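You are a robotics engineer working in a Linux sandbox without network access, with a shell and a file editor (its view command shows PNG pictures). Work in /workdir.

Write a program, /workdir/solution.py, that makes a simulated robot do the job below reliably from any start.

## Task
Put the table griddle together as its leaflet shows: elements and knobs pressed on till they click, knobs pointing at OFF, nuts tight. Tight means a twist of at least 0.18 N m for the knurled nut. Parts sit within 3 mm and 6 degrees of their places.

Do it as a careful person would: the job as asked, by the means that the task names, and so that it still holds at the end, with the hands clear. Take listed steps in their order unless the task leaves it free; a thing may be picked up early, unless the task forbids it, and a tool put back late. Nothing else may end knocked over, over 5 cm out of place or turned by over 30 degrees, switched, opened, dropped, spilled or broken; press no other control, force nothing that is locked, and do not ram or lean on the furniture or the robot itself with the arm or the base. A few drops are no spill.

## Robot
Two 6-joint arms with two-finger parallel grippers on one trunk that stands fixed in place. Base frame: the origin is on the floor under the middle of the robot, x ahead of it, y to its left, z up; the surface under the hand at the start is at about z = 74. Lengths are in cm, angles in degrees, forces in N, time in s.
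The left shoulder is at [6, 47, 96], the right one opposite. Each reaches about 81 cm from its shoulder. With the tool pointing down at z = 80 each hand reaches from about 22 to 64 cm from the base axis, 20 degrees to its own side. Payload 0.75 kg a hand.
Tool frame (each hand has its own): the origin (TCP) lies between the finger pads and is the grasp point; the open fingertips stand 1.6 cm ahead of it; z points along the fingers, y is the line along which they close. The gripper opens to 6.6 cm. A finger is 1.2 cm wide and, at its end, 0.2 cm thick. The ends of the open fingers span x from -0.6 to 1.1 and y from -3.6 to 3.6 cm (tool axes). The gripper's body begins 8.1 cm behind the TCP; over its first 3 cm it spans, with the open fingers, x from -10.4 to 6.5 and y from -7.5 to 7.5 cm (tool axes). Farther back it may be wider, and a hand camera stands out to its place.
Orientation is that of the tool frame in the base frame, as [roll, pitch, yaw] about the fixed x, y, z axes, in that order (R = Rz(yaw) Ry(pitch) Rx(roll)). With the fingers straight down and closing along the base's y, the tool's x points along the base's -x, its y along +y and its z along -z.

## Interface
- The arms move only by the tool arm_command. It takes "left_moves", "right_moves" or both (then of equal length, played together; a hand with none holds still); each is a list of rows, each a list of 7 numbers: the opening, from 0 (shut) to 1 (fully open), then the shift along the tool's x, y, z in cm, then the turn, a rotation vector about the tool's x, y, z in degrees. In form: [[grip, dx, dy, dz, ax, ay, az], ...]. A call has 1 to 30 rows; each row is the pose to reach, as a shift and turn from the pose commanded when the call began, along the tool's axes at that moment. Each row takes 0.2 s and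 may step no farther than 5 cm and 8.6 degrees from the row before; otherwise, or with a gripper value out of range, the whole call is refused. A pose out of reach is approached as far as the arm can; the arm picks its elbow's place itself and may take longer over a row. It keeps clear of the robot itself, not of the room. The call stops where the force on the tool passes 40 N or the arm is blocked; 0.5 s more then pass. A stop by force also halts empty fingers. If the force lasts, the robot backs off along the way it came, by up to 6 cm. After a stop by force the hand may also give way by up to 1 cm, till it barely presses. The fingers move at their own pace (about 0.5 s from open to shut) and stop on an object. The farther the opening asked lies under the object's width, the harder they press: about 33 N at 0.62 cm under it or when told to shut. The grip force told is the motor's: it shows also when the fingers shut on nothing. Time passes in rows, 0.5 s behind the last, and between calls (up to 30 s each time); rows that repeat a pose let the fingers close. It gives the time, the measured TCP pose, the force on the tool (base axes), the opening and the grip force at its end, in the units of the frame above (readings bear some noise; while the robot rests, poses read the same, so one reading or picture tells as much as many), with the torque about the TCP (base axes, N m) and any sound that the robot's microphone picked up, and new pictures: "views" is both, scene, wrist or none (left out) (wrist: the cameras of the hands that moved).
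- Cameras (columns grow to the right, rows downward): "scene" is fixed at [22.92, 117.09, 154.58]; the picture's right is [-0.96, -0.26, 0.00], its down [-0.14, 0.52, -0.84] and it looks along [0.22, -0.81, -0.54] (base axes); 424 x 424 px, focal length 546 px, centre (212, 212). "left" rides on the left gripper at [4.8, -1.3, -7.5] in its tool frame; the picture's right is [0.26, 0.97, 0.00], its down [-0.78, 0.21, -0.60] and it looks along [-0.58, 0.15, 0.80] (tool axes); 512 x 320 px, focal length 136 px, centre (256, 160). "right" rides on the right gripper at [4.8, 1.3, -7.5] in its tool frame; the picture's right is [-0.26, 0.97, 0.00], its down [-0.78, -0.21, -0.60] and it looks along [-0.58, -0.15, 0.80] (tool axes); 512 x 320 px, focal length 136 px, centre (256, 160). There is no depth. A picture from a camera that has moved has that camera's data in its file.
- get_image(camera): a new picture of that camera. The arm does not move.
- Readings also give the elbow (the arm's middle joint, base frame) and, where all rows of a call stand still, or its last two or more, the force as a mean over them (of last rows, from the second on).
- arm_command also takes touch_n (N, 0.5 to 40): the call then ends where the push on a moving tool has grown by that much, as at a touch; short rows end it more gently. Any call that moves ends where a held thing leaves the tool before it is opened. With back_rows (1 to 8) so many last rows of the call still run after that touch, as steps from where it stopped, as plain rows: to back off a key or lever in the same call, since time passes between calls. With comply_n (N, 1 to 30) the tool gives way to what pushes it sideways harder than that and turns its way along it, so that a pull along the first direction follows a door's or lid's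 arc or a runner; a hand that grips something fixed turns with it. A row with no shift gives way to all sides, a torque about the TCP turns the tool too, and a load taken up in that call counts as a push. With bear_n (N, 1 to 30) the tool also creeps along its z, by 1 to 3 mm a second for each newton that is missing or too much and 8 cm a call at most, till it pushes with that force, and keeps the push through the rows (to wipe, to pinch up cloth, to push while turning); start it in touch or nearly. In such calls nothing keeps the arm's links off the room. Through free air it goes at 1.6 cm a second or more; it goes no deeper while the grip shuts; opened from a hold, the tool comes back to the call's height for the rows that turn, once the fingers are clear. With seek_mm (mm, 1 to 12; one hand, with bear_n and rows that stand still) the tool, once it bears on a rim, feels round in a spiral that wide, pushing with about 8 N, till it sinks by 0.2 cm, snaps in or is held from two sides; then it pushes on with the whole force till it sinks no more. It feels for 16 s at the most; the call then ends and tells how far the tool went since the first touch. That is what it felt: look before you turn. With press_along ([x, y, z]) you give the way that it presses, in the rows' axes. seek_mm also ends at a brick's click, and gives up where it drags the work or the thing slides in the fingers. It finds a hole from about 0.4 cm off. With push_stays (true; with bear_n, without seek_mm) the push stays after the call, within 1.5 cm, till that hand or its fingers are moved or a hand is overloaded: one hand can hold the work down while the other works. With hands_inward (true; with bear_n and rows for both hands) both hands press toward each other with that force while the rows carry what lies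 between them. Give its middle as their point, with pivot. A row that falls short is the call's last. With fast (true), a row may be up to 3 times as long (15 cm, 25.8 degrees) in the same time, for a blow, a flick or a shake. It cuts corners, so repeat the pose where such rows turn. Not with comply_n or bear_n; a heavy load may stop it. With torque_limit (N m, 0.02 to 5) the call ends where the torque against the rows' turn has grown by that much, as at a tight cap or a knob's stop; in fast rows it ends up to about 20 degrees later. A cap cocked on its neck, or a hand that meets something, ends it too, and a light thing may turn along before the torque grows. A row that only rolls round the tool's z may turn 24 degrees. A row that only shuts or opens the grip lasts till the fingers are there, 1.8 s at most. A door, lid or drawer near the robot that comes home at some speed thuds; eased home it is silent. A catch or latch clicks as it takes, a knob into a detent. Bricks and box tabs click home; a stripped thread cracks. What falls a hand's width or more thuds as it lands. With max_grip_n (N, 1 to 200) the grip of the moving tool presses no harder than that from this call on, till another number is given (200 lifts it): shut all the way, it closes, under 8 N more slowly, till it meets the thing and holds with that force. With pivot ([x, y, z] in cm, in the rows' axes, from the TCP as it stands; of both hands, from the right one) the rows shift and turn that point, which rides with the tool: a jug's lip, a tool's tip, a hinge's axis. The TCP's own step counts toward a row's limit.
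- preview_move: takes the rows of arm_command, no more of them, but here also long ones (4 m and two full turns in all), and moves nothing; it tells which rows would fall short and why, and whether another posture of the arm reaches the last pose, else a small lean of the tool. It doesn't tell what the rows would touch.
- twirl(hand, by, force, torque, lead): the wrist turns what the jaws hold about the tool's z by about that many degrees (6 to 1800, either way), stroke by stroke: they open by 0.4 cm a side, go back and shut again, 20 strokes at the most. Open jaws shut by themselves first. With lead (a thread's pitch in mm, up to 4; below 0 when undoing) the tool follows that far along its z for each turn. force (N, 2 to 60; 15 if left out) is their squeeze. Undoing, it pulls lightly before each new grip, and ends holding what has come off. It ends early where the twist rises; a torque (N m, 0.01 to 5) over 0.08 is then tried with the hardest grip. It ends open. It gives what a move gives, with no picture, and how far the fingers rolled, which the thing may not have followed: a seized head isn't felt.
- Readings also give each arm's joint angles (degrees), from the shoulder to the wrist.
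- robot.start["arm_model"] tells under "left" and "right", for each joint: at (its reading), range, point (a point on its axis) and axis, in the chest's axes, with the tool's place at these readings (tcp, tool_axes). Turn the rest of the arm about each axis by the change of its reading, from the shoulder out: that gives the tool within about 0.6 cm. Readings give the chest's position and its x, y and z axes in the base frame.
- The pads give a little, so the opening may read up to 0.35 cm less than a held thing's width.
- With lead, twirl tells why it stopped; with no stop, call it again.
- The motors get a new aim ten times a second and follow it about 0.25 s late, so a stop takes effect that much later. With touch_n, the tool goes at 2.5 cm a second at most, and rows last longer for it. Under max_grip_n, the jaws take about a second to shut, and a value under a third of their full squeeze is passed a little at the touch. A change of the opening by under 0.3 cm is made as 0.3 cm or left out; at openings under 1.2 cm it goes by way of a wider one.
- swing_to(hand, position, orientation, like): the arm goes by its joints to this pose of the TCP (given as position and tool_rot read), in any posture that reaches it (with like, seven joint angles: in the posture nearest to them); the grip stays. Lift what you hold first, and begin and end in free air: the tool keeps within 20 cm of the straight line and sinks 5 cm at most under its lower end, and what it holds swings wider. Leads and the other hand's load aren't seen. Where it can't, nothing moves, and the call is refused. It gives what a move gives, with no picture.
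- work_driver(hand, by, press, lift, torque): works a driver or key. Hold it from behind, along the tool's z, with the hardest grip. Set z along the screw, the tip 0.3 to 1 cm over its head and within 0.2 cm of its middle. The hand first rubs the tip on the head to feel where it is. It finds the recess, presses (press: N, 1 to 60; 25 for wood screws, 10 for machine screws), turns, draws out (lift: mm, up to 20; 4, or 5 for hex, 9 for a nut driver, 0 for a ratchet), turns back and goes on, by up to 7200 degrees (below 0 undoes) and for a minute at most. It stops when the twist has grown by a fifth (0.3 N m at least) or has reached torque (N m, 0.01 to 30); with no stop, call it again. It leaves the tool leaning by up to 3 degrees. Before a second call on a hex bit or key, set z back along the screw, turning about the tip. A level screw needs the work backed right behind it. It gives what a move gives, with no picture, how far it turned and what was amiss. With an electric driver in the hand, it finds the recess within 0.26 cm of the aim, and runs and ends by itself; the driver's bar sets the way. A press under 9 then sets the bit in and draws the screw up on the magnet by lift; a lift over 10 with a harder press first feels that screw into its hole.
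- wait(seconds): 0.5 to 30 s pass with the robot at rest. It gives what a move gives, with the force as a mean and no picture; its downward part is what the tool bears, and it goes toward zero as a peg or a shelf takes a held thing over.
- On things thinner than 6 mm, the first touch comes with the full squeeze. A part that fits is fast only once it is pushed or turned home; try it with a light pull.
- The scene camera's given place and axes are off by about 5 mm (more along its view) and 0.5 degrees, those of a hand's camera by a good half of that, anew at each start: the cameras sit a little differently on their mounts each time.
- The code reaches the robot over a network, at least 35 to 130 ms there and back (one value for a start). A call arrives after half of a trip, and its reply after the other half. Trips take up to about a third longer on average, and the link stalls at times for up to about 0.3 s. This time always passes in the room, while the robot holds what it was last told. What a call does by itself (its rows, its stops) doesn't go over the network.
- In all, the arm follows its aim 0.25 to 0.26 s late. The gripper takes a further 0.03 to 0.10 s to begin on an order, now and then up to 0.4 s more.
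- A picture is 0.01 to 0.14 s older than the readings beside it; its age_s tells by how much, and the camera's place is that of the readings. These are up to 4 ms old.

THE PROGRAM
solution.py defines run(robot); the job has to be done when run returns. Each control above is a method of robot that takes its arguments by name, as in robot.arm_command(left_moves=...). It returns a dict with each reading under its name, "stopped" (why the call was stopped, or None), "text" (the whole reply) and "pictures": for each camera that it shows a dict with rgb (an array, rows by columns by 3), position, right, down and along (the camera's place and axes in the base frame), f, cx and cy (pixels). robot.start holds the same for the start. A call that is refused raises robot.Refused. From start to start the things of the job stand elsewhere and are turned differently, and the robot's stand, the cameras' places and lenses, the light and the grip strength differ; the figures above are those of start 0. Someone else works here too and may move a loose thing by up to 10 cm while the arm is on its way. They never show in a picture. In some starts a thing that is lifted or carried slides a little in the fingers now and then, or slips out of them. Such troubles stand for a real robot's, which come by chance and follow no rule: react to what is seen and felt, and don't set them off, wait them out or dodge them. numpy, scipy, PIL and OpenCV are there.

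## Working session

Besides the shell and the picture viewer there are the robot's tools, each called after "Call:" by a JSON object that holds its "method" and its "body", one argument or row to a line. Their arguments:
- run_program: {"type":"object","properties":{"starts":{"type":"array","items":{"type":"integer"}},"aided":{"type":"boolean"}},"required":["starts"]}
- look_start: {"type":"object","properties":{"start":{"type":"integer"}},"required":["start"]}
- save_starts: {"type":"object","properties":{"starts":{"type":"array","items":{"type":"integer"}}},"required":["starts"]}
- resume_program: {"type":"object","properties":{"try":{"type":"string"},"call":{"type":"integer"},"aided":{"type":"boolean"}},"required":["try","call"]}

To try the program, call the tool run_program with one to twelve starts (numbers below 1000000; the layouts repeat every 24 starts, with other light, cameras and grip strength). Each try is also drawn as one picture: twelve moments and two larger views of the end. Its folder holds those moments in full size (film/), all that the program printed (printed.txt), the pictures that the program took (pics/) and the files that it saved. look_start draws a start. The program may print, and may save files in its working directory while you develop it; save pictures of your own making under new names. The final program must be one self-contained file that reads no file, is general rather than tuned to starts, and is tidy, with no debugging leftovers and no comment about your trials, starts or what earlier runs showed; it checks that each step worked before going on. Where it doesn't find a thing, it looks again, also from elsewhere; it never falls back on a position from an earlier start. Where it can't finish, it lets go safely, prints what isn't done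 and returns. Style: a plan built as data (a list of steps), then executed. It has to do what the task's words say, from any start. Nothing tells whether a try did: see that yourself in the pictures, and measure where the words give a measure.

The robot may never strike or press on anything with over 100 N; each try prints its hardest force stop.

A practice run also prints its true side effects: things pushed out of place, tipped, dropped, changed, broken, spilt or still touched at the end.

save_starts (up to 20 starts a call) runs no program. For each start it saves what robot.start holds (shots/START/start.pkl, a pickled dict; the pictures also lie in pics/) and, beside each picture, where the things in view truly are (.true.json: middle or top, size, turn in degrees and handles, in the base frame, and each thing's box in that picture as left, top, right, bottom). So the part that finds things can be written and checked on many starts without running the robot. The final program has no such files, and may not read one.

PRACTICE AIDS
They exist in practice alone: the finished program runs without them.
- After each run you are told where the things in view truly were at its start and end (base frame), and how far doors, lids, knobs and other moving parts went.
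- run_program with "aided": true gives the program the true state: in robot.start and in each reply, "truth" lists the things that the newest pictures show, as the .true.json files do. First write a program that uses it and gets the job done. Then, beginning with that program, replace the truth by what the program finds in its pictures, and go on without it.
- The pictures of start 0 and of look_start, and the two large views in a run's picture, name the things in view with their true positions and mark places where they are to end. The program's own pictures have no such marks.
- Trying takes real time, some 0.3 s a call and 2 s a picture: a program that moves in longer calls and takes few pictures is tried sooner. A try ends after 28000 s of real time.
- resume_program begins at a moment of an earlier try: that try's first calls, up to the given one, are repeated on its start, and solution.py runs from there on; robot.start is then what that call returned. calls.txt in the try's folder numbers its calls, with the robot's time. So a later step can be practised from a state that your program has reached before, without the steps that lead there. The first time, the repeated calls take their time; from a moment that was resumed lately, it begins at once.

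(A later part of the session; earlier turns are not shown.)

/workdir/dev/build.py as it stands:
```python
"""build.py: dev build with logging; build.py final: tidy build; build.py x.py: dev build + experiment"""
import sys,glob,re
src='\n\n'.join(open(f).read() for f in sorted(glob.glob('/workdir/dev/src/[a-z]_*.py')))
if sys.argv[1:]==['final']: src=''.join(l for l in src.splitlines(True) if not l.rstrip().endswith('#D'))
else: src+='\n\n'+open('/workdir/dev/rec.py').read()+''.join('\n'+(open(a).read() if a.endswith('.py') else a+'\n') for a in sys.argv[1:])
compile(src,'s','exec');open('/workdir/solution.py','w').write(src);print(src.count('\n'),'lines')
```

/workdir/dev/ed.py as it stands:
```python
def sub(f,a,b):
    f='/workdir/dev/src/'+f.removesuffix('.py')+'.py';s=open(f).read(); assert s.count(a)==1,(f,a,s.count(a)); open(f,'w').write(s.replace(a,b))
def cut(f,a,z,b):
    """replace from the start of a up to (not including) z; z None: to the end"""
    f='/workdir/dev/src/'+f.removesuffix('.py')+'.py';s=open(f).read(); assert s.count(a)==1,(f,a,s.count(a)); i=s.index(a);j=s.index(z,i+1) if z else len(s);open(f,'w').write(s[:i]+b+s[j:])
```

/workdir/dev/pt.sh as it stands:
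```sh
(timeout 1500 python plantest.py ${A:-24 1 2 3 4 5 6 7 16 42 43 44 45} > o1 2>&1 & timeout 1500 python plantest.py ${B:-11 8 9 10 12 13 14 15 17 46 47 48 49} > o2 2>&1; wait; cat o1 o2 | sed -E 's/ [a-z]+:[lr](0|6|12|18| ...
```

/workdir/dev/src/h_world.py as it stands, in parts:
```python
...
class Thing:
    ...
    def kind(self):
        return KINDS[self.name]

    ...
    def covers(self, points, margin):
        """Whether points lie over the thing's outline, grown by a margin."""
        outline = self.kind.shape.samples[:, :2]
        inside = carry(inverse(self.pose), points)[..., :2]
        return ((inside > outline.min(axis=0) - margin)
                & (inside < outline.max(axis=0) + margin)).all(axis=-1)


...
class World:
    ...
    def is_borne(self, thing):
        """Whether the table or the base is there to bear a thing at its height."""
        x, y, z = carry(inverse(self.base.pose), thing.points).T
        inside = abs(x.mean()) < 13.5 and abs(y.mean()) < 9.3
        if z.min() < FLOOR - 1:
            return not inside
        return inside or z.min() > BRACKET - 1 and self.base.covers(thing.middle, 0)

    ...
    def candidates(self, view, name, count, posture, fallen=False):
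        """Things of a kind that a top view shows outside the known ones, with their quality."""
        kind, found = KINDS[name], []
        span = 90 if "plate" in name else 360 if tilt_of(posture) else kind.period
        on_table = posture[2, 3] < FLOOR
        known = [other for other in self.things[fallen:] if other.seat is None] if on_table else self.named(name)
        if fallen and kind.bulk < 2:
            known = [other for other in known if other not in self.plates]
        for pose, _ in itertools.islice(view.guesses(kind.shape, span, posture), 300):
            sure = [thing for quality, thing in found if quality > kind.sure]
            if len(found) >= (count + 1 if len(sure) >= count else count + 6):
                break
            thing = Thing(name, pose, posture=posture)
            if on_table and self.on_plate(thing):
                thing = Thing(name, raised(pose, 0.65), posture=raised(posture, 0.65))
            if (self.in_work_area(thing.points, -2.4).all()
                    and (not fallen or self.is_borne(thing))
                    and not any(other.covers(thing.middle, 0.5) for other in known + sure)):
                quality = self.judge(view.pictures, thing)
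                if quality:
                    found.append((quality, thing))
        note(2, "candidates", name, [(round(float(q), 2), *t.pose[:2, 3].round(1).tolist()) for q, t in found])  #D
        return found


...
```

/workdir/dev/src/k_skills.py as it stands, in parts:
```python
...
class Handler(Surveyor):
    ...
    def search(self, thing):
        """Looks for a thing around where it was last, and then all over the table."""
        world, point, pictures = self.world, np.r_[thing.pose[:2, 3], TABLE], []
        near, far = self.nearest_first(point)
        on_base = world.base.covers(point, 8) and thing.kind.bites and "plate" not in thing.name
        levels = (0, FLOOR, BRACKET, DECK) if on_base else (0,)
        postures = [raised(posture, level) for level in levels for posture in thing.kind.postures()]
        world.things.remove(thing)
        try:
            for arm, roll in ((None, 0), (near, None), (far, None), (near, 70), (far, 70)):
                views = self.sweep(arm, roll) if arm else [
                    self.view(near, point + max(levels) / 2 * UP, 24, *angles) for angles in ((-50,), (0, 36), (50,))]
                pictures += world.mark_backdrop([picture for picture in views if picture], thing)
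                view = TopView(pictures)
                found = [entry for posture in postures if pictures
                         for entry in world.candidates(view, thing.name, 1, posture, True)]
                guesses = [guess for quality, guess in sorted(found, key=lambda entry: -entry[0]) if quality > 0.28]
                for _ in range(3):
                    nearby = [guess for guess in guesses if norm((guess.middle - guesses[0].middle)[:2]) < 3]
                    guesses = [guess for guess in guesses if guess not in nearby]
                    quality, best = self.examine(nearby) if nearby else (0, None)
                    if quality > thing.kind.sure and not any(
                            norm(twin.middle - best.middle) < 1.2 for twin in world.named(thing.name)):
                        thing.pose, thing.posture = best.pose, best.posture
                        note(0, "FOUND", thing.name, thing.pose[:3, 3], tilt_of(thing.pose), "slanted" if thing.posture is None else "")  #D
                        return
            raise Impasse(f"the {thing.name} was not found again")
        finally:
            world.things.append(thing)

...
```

View /workdir/v/b.png

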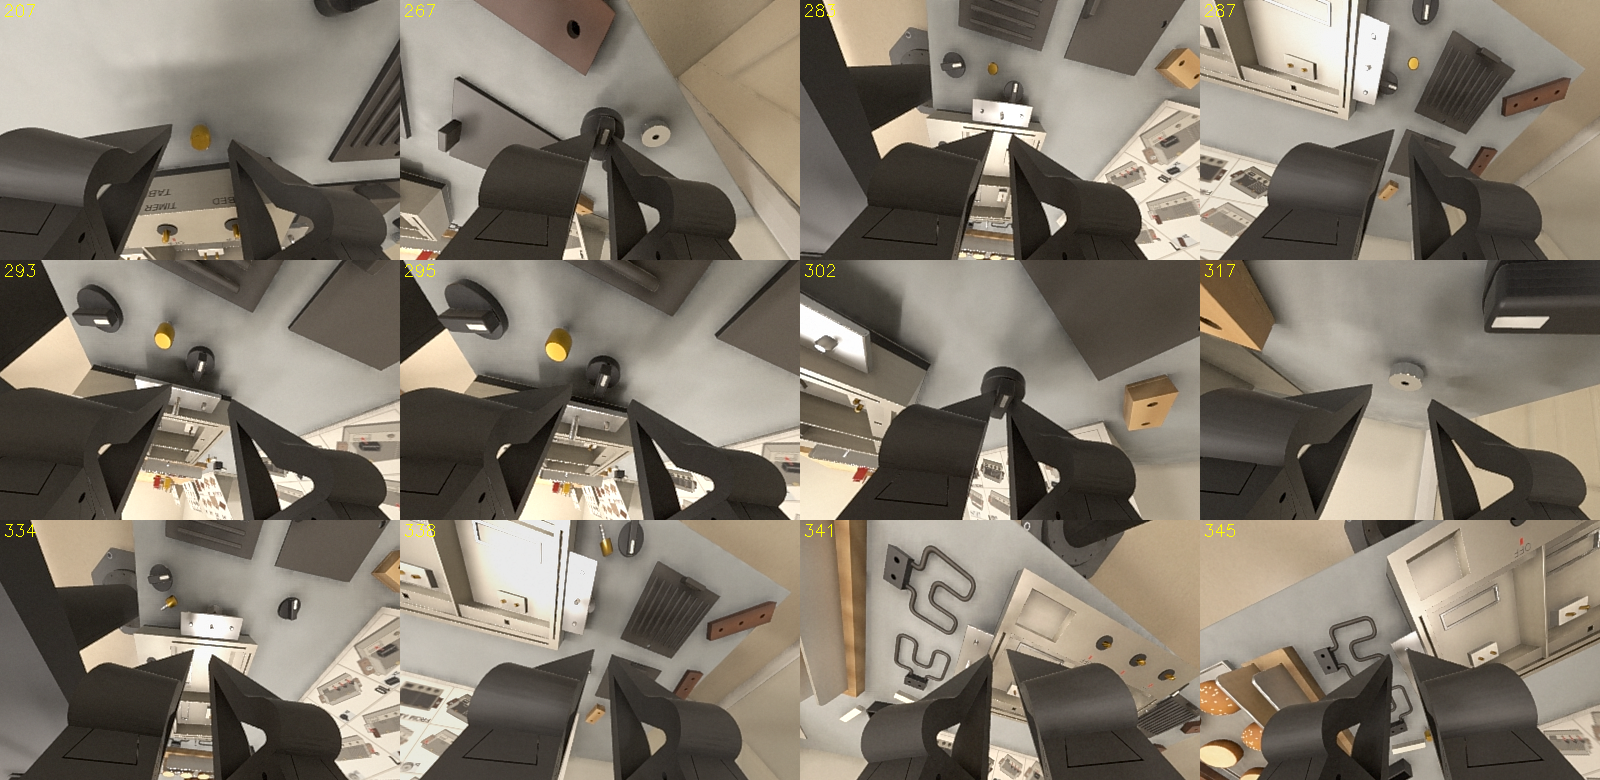

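View /workdir/v/a.png

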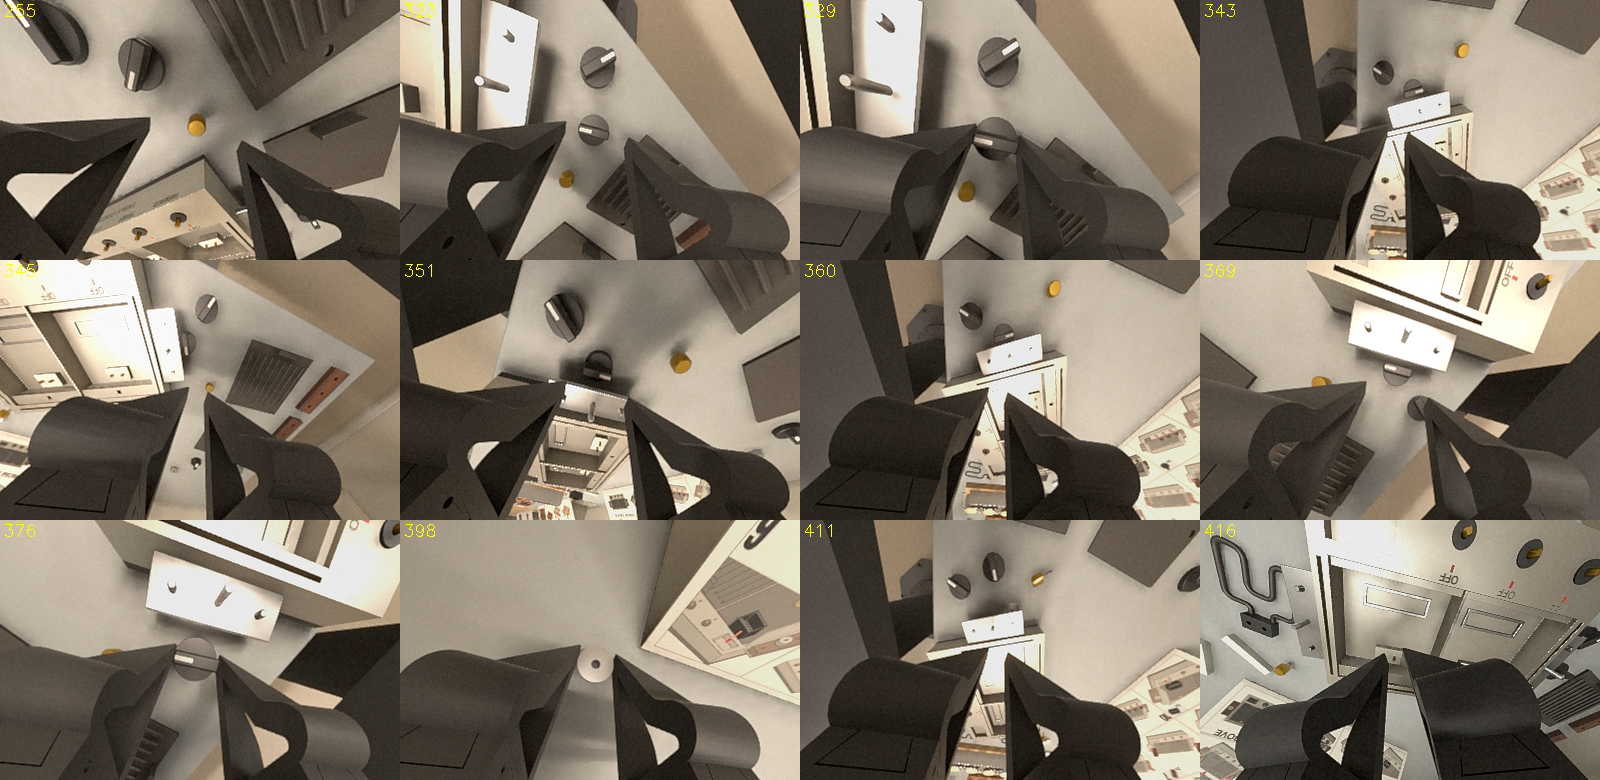

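```bash
cd /workdir/dev; grep -n "FLOOR\b.*=\|BRACKET.*=" src/c_parts.py | head; cat > e.py <<'E'
from ed import *
sub('k_skills','''                    if quality > thing.kind.sure and not any(
''','''                    if quality > thing.kind.sure and world.is_borne(best) and not any(
''')
sub('h_world','''                    and not any(other.covers(thing.middle, 0.5) for other in known + sure)):
''','''                    and not any(other.covers(thing.middle, 1.5 if fallen and "guard" in other.name else 0.5)
                                for other in known + sure)):
''')
E
cat src/l_fitter.py
```

```text
6:DECK, LEDGE, WELL, BRACKET, GROOVE, SOCKET, FLOOR = 5.8, 5.2, 4.4, 4.4, 4.4, 3.4, 2.25
18:    shape.rect(-12.6, 12.6, -3.65, 6.745, FLOOR, weight=0.5)
41:            shape.cylinder(side * STUD, MIDDLE + end * 3.2, 0.29, BRACKET, 5.1, weight=0.5)
42:        shape.cylinder(side * STUD, MIDDLE, 0.3, BRACKET, 6.9, weight=0.5)
133:RACK_FLOOR = 0.6
NUT_TORQUE, NUT_LEAD = 0.28, 1.0
DEEP = 0.85  # a load that sinks this far at a touch has met nothing on its way


class Fitter(Handler):
    """Slides the base, and fits the parts to it."""

    def goal(self, name, seat, base_pose=None):
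        base = self.world.base if base_pose is None else Thing("base", base_pose)
        return Goal(self.arms, KINDS[name], base.pose @ seat, Relief([base] + self.world.fitted))

    def best_hold(self, arm, bites, poses):
        """The grip on the base that suits an arm best at all of some poses, with the base in view if possible."""
        grips = Kind(None, bites=bites, lean=42).grips()
        costs = grip_costs(arm, poses, grips).sum(axis=0) + [
            grip.cost + 1.5 * (inverse(grip.pose)[0, 3] > 8) for grip in grips]
        tools = self.world.base.pose @ np.array([grip.pose for grip in grips])
        costs[self.world.relief().depth(tools, BODY_POINTS, 1.0) > -0.5] = np.inf
        note(2, "hold", arm.hand, costs.min(), carry(grips[costs.argmin()].pose, BITE), 180 - tilt_of(grips[costs.argmin()].pose))  #D
        return grips[costs.argmin()] if np.isfinite(costs.min()) else None

    def lay_hands(self, grips):
        """Brings the open hands to their grips on the base."""
        base = self.world.base
        for arm in self.arms:
            self.park(arm)
        for arm, grip in grips.items():
            arm.opening = grip.opening
        play_together({arm: arm.track(*self.route(arm, raised(base.pose @ grip.pose, 5), OPEN))
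                       for arm, grip in grips.items()})
        pictures = {arm: arm.picture() for arm in grips}
        if not any(self.shows(picture, base, ROUGH) for picture in pictures.values()):
            raise Missing(base)
        for arm, grip in grips.items():
            self.shows(pictures[arm], base, ROUGH)
            arm.approach(raised(base.pose @ grip.pose, 3))
            arm.approach(base.pose @ grip.pose, clear=2.5)

    def slide(self, arms, end, push, squeeze):
        """Slides the base. A hand pushes harder the farther it stays behind, and lifts if it bears down.

        Squeeze is the force with which it also presses away from its shoulder.
        """
        base = self.world.base
        start = flat_pose(*base.pose[:3, 3], yaw_of(base.pose))
        holds = [inverse(start) @ arm.pose for arm in arms]
        points = np.array([arm.pose[:3, 3] for arm in arms])
        ways = unit((carry(end @ inverse(start), points) - points) * LEVEL)
        outward = unit((points - [SHOULDERS[arm.hand] for arm in arms]) * LEVEL)
        forces = push * ways + squeeze * np.cross(ways, np.cross(outward, ways))
        path, pace, halts, errors = [start] + slide_path(start, end, 0.6), 1, 0, 0 * ways
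        while halts < 12:
            path = path[pace:] or path[-1:]
            tracks = {}
            for arm, hold, force, error in zip(arms, holds, forces, errors):
                force[:2] /= max(1, abs(arm.lean(force)[0]) / WAIST_STRAIN, norm(force[:2]) / 20)
                aim = (arm.joints_at(path[0] @ hold) - arm.lags.mean(axis=0)
                       + arm.lean(force + 14 * min(error[2] + 0.6, 0) * UP))
                aim[0] = np.clip(aim[0], arm.joints[0] - WAIST_STRAIN, arm.joints[0] + WAIST_STRAIN)
                tracks[arm] = np.linspace(arm.aim, np.clip(aim, JOINT_LOW, JOINT_HIGH), 5)[1:]
            play_together(tracks)
            errors = np.array([arm.error(path[0] @ hold, BITE)[:3] for arm, hold in zip(arms, holds)])
            lags, loads = (errors * ways).sum(axis=1, keepdims=True), np.array([arm.force for arm in arms])
            note(2, "slide", len(path), *[np.r_[e, f.round(1), arm.force.round()] for arm, e, f in zip(arms, errors, forces)])  #D
            self.world.put(base, shift(*-errors.mean(axis=0) * LEVEL) @ path[0])
            if len(path) == 1 and lags.max() < 0.6:
                break
            aside = (errors * LEVEL - lags * ways).mean(axis=0) * (len(arms) - 1)
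            efforts = np.linalg.norm(loads, axis=1, keepdims=True)
            excess = np.maximum(efforts - 29, 0)
            pace = sum(lags.max() < lag and efforts.max() < effort for lag, effort in ((1.2, 32), (0.3, 20)))
            halts += pace == 0 or len(path) == 1
            forces = forces + (1.8 * lags + 0.25 * excess.sum() - 0.6 * excess) * ways + 1.8 * aside
            forces[:, 2] = np.clip(forces[:, 2] + 0.3 * loads[:, 2], 0, 12)

    def leave_base(self, arms):
        """Takes the hands off the base and looks where it stands."""
        play_together({arm: np.linspace(arm.aim, arm.joints - arm.lags.mean(axis=0), 4)[1:] for arm in arms})
        for arm in arms:
            arm.opening = arm.width + 1.2
        play_together({arm: [arm.aim] * 2 for arm in arms})
        play_together({arm: arm.track(raised(arm.pose, 5), speed=6) for arm in arms})
        picture = arms[0].picture()
        for arm in arms:
            self.park(arm)
        if not self.shows(picture, self.world.base, ROUGH * 2):
            self.find_again(self.world.base)
        note(0, "base moved", self.world.base.pose[:3, 3], yaw_of(self.world.base.pose))  #D

    def holds_toward(self, bites, end):
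        """The grips at some bites on the base that take it farthest toward a pose, and how far."""
        start = self.world.base.pose
        for farthest in slide_path(start, end, 1.0)[::-1]:
            grips = {arm: self.best_hold(arm, bites[arm], [start, farthest]) for arm in bites}
            if all(grips.values()):
                return grips, farthest
        return {}, start

    def move_base(self, bites, end, take_hold, push, squeeze):
        """Lays hands on the base and slides it as far toward a pose as they reach, if they do at all."""
        grips, farthest = self.holds_toward(bites, end)
        if not grips:
            return False
        try:
            self.lay_hands(grips)
            take_hold()
            self.slide(list(bites), farthest, push, squeeze)
        except Trouble as trouble:
            print("Trying again:", trouble)
            note(0, "TROUBLE", trouble)  #D
        self.leave_base(list(bites))
        return True

    def base_is_at(self, pose, tolerance):
        error = to_twist(inverse(pose) @ self.world.base.pose)
        return norm(error[:2]) + abs(error[5]) * RAD * 10 < tolerance

    def clear_lane(self, end, then, seats):
        """Moves aside what lies in the base's way to a pose, keeping a later pose free too."""
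        world = self.world
        ghosts = [Thing("base", pose) for pose in slide_path(world.base.pose, end) + [then]]
        ranks = {thing: sum(other.pose[1, 3] < thing.pose[1, 3] for other in world.loose(thing.name))
                 for thing in world.things}

        def next_in_the_way():
            options = []
            for thing in in_the_way(world, end):
                own = [seat.pose for seat in seats if seat.name == thing.name]
                own.sort(key=lambda pose: (end @ pose)[1, 3])
                if thing.name == "pin block":
                    goal = Goal(self.arms, thing.kind, thing.pose if thing.home is None else thing.home, Relief([]))
                elif own and thing.kind.fixing != "slot":
                    goal = self.goal(thing.name, own[ranks[thing]], end)
                else:
                    raise Impasse(f"the {thing.name} is in the base's way")
                options.append((thing, choose_hop(self.arms, world, thing, goal, ghosts)))
                if options[-1][1].cost < HOP_COST + 6:
                    break
            note(1, "clear", [(t.name, round(float(c.cost), 1)) for t, c in options])  #D
            thing, choice = min(options, key=lambda option: option[1].cost, default=(None, None))
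            if thing and not choice.arm:
                raise Impasse(f"the {thing.name} can't be moved out of the base's way")
            return thing, choice

        for _ in range(len(world.things)):
            if not in_the_way(world, end):
                self.review(end[:3, 3])
            if not in_the_way(world, end):
                return
            self.persist(lambda thing, choice: not thing or self.hop(thing, choice), next_in_the_way)
        raise Impasse("the base's way does not get clear")

    def draw_to(self, end, then, seats):
        """Clears a lane, and draws the base to a pose by its side walls."""
        base = self.world.base
        wall = 13.35 * np.sign(base.pose[1, 0])

        def take_hold():
            for arm in self.arms:
                arm.grip(0)
                if abs(arm.width - 1.5) > 0.5:
                    raise Trouble("the fingers missed the base's wall")

        if not np.allclose(end, base.pose):
            self.clear_lane(end, then, seats)
            if base.home is None:
                base.home = base.pose
        for _ in range(5):
            if self.base_is_at(end, 1.6):
                return
            self.move_base({arm: [(wall * arm.side, y, 4.75, 90, 1.5, 0) for y in (-1.2, 0.3, 4.2)]
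                            for arm in self.arms}, end, take_hold, 6.5, 0.0)
        raise Impasse("the base did not slide to its place")

    def work_pose(self, stages):
        """Where the base has to stand for the first stage, as a rehearsal shows, and where for the last."""
        self.world.settle()
        for end, then in itertools.islice(work_poses(self.arms, self.world, stages), 2 + 2 * len(stages)):
            with suppress(Impasse):
                Rehearsal(self).go_through(end, then, stages)
                return end, then
        raise Impasse("there is no place for the base at which the arms reach all of it")

    def draw_base(self, stages):
        self.draw_to(*self.work_pose(stages), sum(stages, []))

    def push_base(self, arms, edge, end, push, squeeze):
        """Pushes the base by the corners of its near edge (1) or far edge (-1), each hand on its own side."""
        base = self.world.base
        facing = np.sign(base.pose[1, 0])

        def take_hold():
            play_together({arm: arm.track(shift(*base.pose[:3, :3] @ (arm.side, edge, 0) * -0.6 * facing) @ arm.pose,
                                          speed=2) for arm in arms})

        near = set(in_the_way(self.world, base.pose))
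        ends = [pose for pose in slide_path(base.pose, end, 1.0) if near >= set(in_the_way(self.world, pose))]
        bites = {arm: [(14.4 * arm.side * facing, 10.15 * edge * facing, 3.8, 45 * arm.side * edge, 1.7, 0)]
                 for arm in arms}
        return bool(ends) and self.move_base(bites, ends[-1], take_hold, push, squeeze)

    def return_base(self):
        """Pushes the base back, steering it so that both hands share the load.

        Where it stands askew, the end that is ahead is first drawn level with the other.
        """
        base = self.world.base
        facing = np.sign(base.pose[1, 0])
        for attempt in range(0 if base.home is None else 6):
            way = (base.home - base.pose)[:3, 3] * LEVEL
            now, then = (yaw_of(pose) - 90 * facing for pose in (base.pose, base.home))
            bearing, most = np.arctan2(way[1], way[0]) / RAD, 18 - 3 * attempt
            swing = then + np.clip(bearing - then, -24, 24) / 2 - now
            course = turn(z=np.clip(bearing, now + swing / 2 - most, now + swing / 2 + most))[:3, 0]
            if way @ course < 2.5:
                return
            arm, askew = self.arms[int(now > 0)], abs(now) > 12 and swing * np.sign(now) < -8 and way[0] > 6
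            pivot = shift(-12 * arm.side * facing)
            level = base.pose @ pivot @ turn(z=3 * np.sign(now) - now) @ inverse(pivot)
            if not (askew and attempt % 2 == 0 and self.push_base([arm], -1, level, 9.0, 0.0)):
                self.push_base(self.arms, 1, shift(*course * (way @ course)) @ base.pose @ turn(z=swing), 9.0, 3.0)

    def return_block(self):
        """Takes the pin block back to where it stood, or just short of the base."""
        block = self.world.named("pin block")[0]
        if block.home is not None:
            relief, outline = self.world.relief(block), block.kind.shape.samples[:, :3]
            steps = sorted(itertools.product(range(-3, 4), repeat=2), key=norm)
            spots = [shift(*step) @ block.home for step in steps if norm(step) < 3.3]
            spots = [spot for margin in (2.0, 1.0) for spot in spots if relief.depth(spot, outline, margin) < 0.05
                     and self.world.in_work_area(spot[:3, 3], 1.0)]
            if not spots:
                raise Impasse("the pin block's place is not free")
            self.bring([block], lambda: Goal(self.arms, block.kind, spots[0], relief, [0]),
                       lambda arm, twin: self.set_down(arm, spots[0] @ twin))

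    def line_up(self, arm, seat, doubt, knocked=False):
        """Looks at the base and the load; returns the tool's pose with the load on its seat."""
        picture = arm.picture()
        self.measure_load(arm, picture, knocked)
        self.measure(picture, self.world.base, doubt)
        goal = self.world.base.pose @ seat @ inverse(arm.held)
        if arm.margin(goal) < -1:
            raise Trouble(f"the {arm.load.name} is held so that its seat is out of reach")
        return goal

    def feel_in(self, arm, seat):
        """Sets the load on its seat's mouth again and again, in a spiral, until it goes in.

        The tool also sinks where the load gives way between the fingers, so a doubtful case is looked at.
        """
        def is_in():
            x, y, z = (arm.pose @ arm.held - base.pose @ seat)[:3, 3]
            return kind.entry - z > enough and np.hypot(x, y) < 0.22 + radius + 0.12 * (sunk > DEEP)

        base, kind, drift, sunk = self.world.base, arm.load.kind, np.zeros(3), 0
        self.travel(arm, raised(base.pose @ seat, max(kind.entry, DECK - seat[2, 3]) + 2) @ inverse(arm.held))
        goal = self.line_up(arm, seat, ROUGH * 0.5)
        for attempt in range(20):
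            if attempt % 5 == 0 or sunk > 0.4:
                arm.approach(raised(goal, kind.entry + 0.5), arm.held[:3, 3], 0.3)
                goal = self.line_up(arm, seat, FINE, attempt > 0)
            point, radius = arm.held[:3, 3], 0.9 * kind.play * np.sqrt(attempt)
            if norm(arm.error(goal, point)[3:]) > 8:
                arm.move(raised(goal, kind.entry + 1.2), speed=6)
            offset = radius * np.array([np.cos(2.4 * attempt), np.sin(2.4 * attempt), 0])
            arm.approach(shift(*(offset + drift)) @ raised(goal, kind.entry), point, 0.3, 0.95)
            error = -arm.error(goal, point)
            sunk, enough = kind.entry - error[2], min(max(kind.bed - 0.02 * attempt, 0.33 - 0.006 * attempt),
                                                      kind.entry - kind.drop(inverse(arm.held)) - 0.1)
            note(1, "peck", attempt, "offset", offset[:2], "at", error, "sunk", sunk, "of", enough)  #D
            if is_in() and attempt and sunk < min(DEEP, kind.entry - 0.3):
                self.measure_load(arm, arm.picture(), True)
                note(1, "second look", is_in(), (arm.pose @ arm.held - base.pose @ seat)[:3, 3])  #D
            if arm.clicked or is_in():
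                return base.pose @ seat @ inverse(arm.held)
            drift += 0.4 * (offset - error[:3]) * LEVEL
        raise Trouble(f"the {arm.load.name} did not go in")

    def slot_in(self, arm, seat):
        """Lowers a sheet corner first, weaving to find the groove, and slides it to the groove's end.

        Where it misses the groove, the rim turns it level; then the other corner has its turn.
        """
        entry, half = arm.load.kind.entry, arm.load.kind.shape.samples[:, 0].max()
        self.travel(arm, raised(self.world.base.pose @ seat, entry + 2) @ inverse(arm.held))
        goal = self.line_up(arm, seat, ROUGH * 0.5)
        along, across, _ = (self.world.base.pose @ seat)[:3, :3].T
        pivot = shift(*carry(goal, BITE))
        tilted = {end: pivot @ turn(*end * across / half / RAD) @ inverse(pivot) @ goal for end in (-1, 1)}
        first = max(tilted, key=lambda end: arm.margin(tilted[end]))
        for attempt in range(8):
            end, pose = (-first, goal) if attempt % 2 else (first, tilted[first])
            dip = 1 - end * carry(inverse(arm.held), BITE)[0] / half
            lead, weave = end * along * (1 + 0.12 * attempt), across * (0.3 + 0.04 * attempt) * (-1) ** (attempt // 2)
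            arm.approach(shift(*-lead) @ raised(pose, entry + dip), clear=0.5, beyond=0.15)
            arm.play(arm.aims_for([
                arm.joints + arm.steps(arm.held[:3, 3], weave * np.sin(8 * part) * min(2 - 1.4 * part, 1) - part * UP)
                for part in np.linspace(0, dip + 0.25, 31)[1:]]))
            note(1, "weave", attempt, -arm.error(goal, BITE)[:3] @ np.c_[along * end, across, UP], arm.force)  #D
            arm.move(*(shift(*part * lead) @ raised(pose, entry - 0.35) for part in (-0.8, 1.2)), speed=1.2)
            note(1, "slid", attempt, -arm.error(goal, BITE)[:3] @ np.c_[along * end, across, UP], arm.force)  #D
            arm.move(shift(*0.6 * lead) @ raised(pose, entry - 0.9), raised(pose, -0.25), speed=1.2)
            note(1, "slot", attempt, -arm.error(goal, BITE)[:3] @ np.c_[along * end, across, UP], arm.force)  #D
            if -arm.error(goal, BITE)[2] < 0.35 + 0.08 * attempt:
                arm.bear(6)
                arm.sway(2)
                note(1, "slot end", -arm.error(goal, BITE)[:3] @ np.c_[along * end, across, UP], arm.force)  #D
                arm.held = inverse(arm.pose) @ self.world.base.pose @ seat
                return
        raise Trouble(f"the {arm.load.name} did not go in")

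    def sink(self, arm, goal):
        """Lowers the load from its seat's mouth to the bottom, and sways it so that it settles."""
        kind, axes = arm.load.kind, arm.load.pose[:3, :3]
        point, drop = arm.held[:3, 3], kind.drop(inverse(arm.held))
        left = max(-arm.error(goal, point)[2] - drop, 0)
        arm.ramp(arm.steps(point, -(left + 0.1) * UP), 2 + int(left / 0.25))
        if kind.rub:
            arm.rub(axes @ kind.rub)
            note(1, "rub", -arm.error(goal, point), arm.force)  #D
            arm.bear(6)
        if kind.snug:
            steps = arm.lean(axes @ kind.snug)
            arm.ramp(steps, 3)
            arm.sway(3)
            note(1, "snug", -arm.error(goal, point), arm.force)  #D
            arm.ramp(-steps, 2)
        for force in (3, 3.5, 5):
            if force > 3:
                arm.bear(3 + force)
            arm.sway(force)
            left = -arm.error(goal, point)[2] - drop
            note(1, "sink", force, -arm.error(goal, point), "drop", drop, arm.force)  #D
            if left < 0.2:
                return
        if left > 0.45:
            raise Trouble(f"the {arm.load.name} sticks above its seat")

    def press(self, arm, goal, forces=(10, 16, 21, 25)):
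        """Presses straight down, harder and harder until it clicks."""
        with suppress(Trouble):
            for force in forces:
                if not arm.clicked:
                    arm.bear(force)
                    note(1, "press", force, -arm.error(goal, BITE)[:3], arm.force)  #D

    def pat(self, arm, thing, seat):
        """Presses a part home with the fingertips: until it clicks, or swaying until it lies flat."""
        base, grips = self.world.base, Kind(None, bites=thing.kind.pats).grips()
        costs = grip_costs(arm, [base.pose @ seat], grips)[0] + [
            grip.cost + norm(to_twist(inverse(arm.pose) @ thing.pose @ grip.pose)[3:]) / 200 for grip in grips]
        grip = grips[costs.argmin()]
        self.travel(arm, raised(base.pose @ seat @ grip.pose, 3), grip.width)
        self.shows(arm.picture(), base, FINE * 4)
        goal = base.pose @ seat @ grip.pose
        arm.approach(raised(goal, 0.4), clear=0.5, beyond=0.6)
        if thing.kind.fixing == "click":
            self.press(arm, goal, (12, 20, 25, 29, 32, 35))
        else:
            for force in (2.5, 3.5, 5, 6, 7):
                arm.bear(3 + force)
                arm.sway(force)
                note(1, "pat", force, -arm.error(goal, BITE), arm.force)  #D
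                if -arm.error(goal, BITE)[2] < 0.05 * force:
                    break
        self.let_go(arm, 0)
        if thing.kind.fixing == "click" and not arm.clicked:
            raise Trouble(f"the {thing.name} did not click")

    def wind_back(self, arm, hold, roll):
        """Opens the fingers around the nut, and rolls the wrist back for a stroke."""
        base = self.world.base
        arm.grip(4.0)
        if norm(arm.error(base.pose @ hold, UP)[:3] * (1, 1, 1.4)) > 0.43 or not arm.aim_known:
            self.let_go(arm, 0)
            arm.fix_aim()
            arm.move(raised(base.pose @ hold, 2.5))
            self.measure(arm.picture(), base, ROUGH * 0.5)
            arm.arrive(base.pose @ hold, 1.5)
            arm.relax()
        arm.ramp(ROLL * (roll - arm.aim[5]), 14)

    def spin(self, arm, hold):
        """Runs the nut down by one long stroke in a light grip; returns whether it ran freely."""
        self.wind_back(arm, hold, -155)
        arm.grip(2.2)
        with suppress(Trouble):
            arm.ramp(ROLL * 310, 20, torque_limit=NUT_TORQUE / 2)
        note(1, "spin", -arm.error(self.world.base.pose @ hold, UP)[:3], arm.width, arm.joints[5], (arm.aim - arm.joints)[5])  #D
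        return arm.aim_known

    def tighten(self, arm, hold):
        """Turns the nut in a hard grip; returns whether it took the full twist and hardly moved."""
        self.wind_back(arm, hold, -60)
        reply = self.robot.twirl(hand=arm.hand, by=90, force=60, torque=NUT_TORQUE, lead=NUT_LEAD)
        arm.read(reply)
        arm.lose_aim()
        arm.opening = arm.width
        note(1, "twirl", -arm.error(self.world.base.pose @ hold, UP)[:3], arm.width, reply["fingers rolled"], reply["stopped"])  #D
        return "torque" in (reply["stopped"] or "") and reply["fingers rolled"] < 45

    def screw(self, arm, goal):
        """Spins the nut down and tightens it, with the fingertips well above the base's wall."""
        hold = inverse(self.world.base.pose) @ raised(goal, 0.18)
        arm.relax()
        arm.load.pose, arm.load = arm.pose @ arm.held, None
        for stroke in range(16):
            with suppress(Trouble):
                if (not self.spin(arm, hold) and stroke > 3 or stroke > 7) and self.tighten(arm, hold):
                    return
        raise Impasse("the nut does not get tight")

    def check(self, arm, thing, seat):
        """Looks whether a part that was let go sits on its seat; in doubt, from more sides."""
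        base, kind, gains = self.world.base, thing.kind, []
        points = kind.shape.samples[:, :3] * (1 if kind.period else UP)
        arm.grip(OPEN)
        for roll in (None, 0, 80, -80):
            picture = arm.picture() if roll is None else self.view(arm, thing.middle, 15, roll)
            if picture is None or not self.shows(picture, base, FINE * 9):
                continue
            if not roll or not gains:
                offset, doubt, gains = np.eye(4), ASTRAY, []
            seated = self.world.fit(picture, thing, EXACT, base.pose @ seat)
            astray = self.world.fit(picture, thing, doubt, base.pose @ seat @ offset)
            offset, doubt = inverse(base.pose @ seat) @ picture.pose @ astray.pose, astray.covariance + EXACT
            thing.pose = base.pose @ seat @ offset
            gains.append(astray.quality - seated.quality)
            gaps = carry(offset, points) - points
            gaps[:, 2] *= np.where(gaps[:, 2] > 0, 0.6, 0.4)
            near = np.linalg.norm(gaps, axis=1).max() < kind.leeway + 0.05 * min(thing.refits, 2)
            middle = points.mean(axis=0)  #D
            note(0, "CHECK", thing.name, "seated", seated.quality, "astray", astray.quality, "share", seated.share, carry(offset, middle) - middle, to_twist(offset)[3:], near)  #D
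            keep("fit", n=picture.n, name=thing.name, pose=astray.pose)  #D
            if seated.quality > kind.sure - 0.12 and (near or len(gains) > bool(kind.rub) and np.mean(gains) < 0.03):
                thing.pose, thing.seat = base.pose @ seat, seat
                return
        thing.refits += 1
        trouble = Impasse if kind.fixing in ("click", "screw") else Askew if thing in self.world.plates else Trouble
        raise trouble(f"the {thing.name} does not sit right")

    def check_ends(self, thing, seat):
        """Looks at a sheet from the side, to see whether one of its ends rests on the groove's rim."""
        base, length = self.world.base, np.ptp(thing.kind.shape.samples[:, 0])
        perched = []
        for arm in self.nearest_first(thing.middle):
            picture = self.side_view(arm, thing, 35)
            if picture and self.shows(picture, base, FINE * 9):
                fit = self.world.fit(picture, thing, PERCHED, base.pose @ seat)
                offset = inverse(base.pose @ seat) @ picture.pose @ fit.pose
                note(0, "CHECK ENDS", thing.name, arm.hand, fit.quality, fit.share, to_twist(offset))  #D
                keep("fit", n=picture.n, name=thing.name, pose=fit.pose)  #D
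                if abs(offset[2, 0]) * length < 0.7:
                    return
                perched.append((fit.quality, offset))
        if perched:
            thing.pose = base.pose @ seat @ max(perched, key=lambda entry: entry[0])[1]
            thing.seat = None
            raise Askew(f"one end of the {thing.name} rests on the rim")

    def fit(self, name, seat):
        """Fits one more part of a kind."""
        def finish(arm, twin):
            thing = arm.load
            if thing.kind.fixing == "slot":
                self.slot_in(arm, seat @ twin)
            else:
                fasten = {"lay": self.sink, "click": self.press, "screw": self.screw}[thing.kind.fixing]
                fasten(arm, self.feel_in(arm, seat @ twin))
            self.let_go(arm, 0.6)
            if thing.kind.pats and not arm.clicked:
                self.pat(arm, thing, seat @ twin)
            self.check(arm, thing, seat @ twin)
            if thing.kind.fixing == "slot":
                self.check_ends(thing, seat @ twin)
        self.bring(self.world.loose(name), lambda: self.goal(name, seat), finish)


class Rehearsal(Fitter):
    """Goes through steps on a copy of the world without moving, to see whether they can be done."""

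    def __init__(self, fitter):
        self.arms, self.world = fitter.arms, deepcopy(fitter.world)

    def go_through(self, end, then, stages):
        _quiet.append(1)  #D
        try:  #D
            self._go(end, then, stages)  #D
        except Impasse as impasse:  #D
            _quiet.pop(); note(0, "REHEARSAL fails:", impasse); raise  #D
        _quiet.pop()  #D
    def _go(self, end, then, stages):  #D
        self.draw_to(end, then, sum(stages, []))
        for seat in stages[0]:
            self.fit(seat.name, seat.pose)
        if stages[1:]:
            self.work_pose(stages[1:])

    def review(self, point):
        """Nothing has been moved in a rehearsal."""

    def move_base(self, bites, end, *_):
        self.world.put(self.world.base, self.holds_toward(bites, end)[1])

    def hop(self, thing, choice):
        thing.home, thing.pose = thing.pose, choice.spot
        return True

    def fit(self, name, seat):
        goal = self.goal(name, seat)
        for _ in range(4):
            thing, choice = self.choose(self.world.loose(name), goal)
            if choice.spot is None:
                thing.pose, thing.seat = self.world.base.pose @ seat, seat
                return
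            self.hop(thing, choice)
        raise Impasse(f"the {name} does not get to its seat")
```

```bash
cd /workdir/dev; python e.py && python build.py && A="4 42" B="11" sh pt.sh 2>&1 | tail -5
```

```text
3044 lines
 1 4 (52,10,-92) cpu 34 picks 31 BASE2(39,3,-65) heati:r36 BASE2(34,-6,-90) knurl:l30->(37,-8^) BASE2(55,3,-80) 
 1 42 (56,1,-90) cpu 40 picks 32 knob:r30->(70,-26) BASE2(44,0,-65) ceram:r30->(33,-12) heati:r30 BASE2(39,-9,-90) flat:l36 lock:l30->(38,-12^) side:r30 knob:r30 BASE2(57,-1,-78) 
 1 11 (58,6,-88) cpu 34 picks 33 BASE2(44,4,-110) BASE2(39,-9,-90) flat:l36 side:l36s->(41,-15^) knurl:l30->(46,15) knurl:l36->(39,-10^) greas:r30s->(40,-16^) BASE2(61,1,-76) 
```

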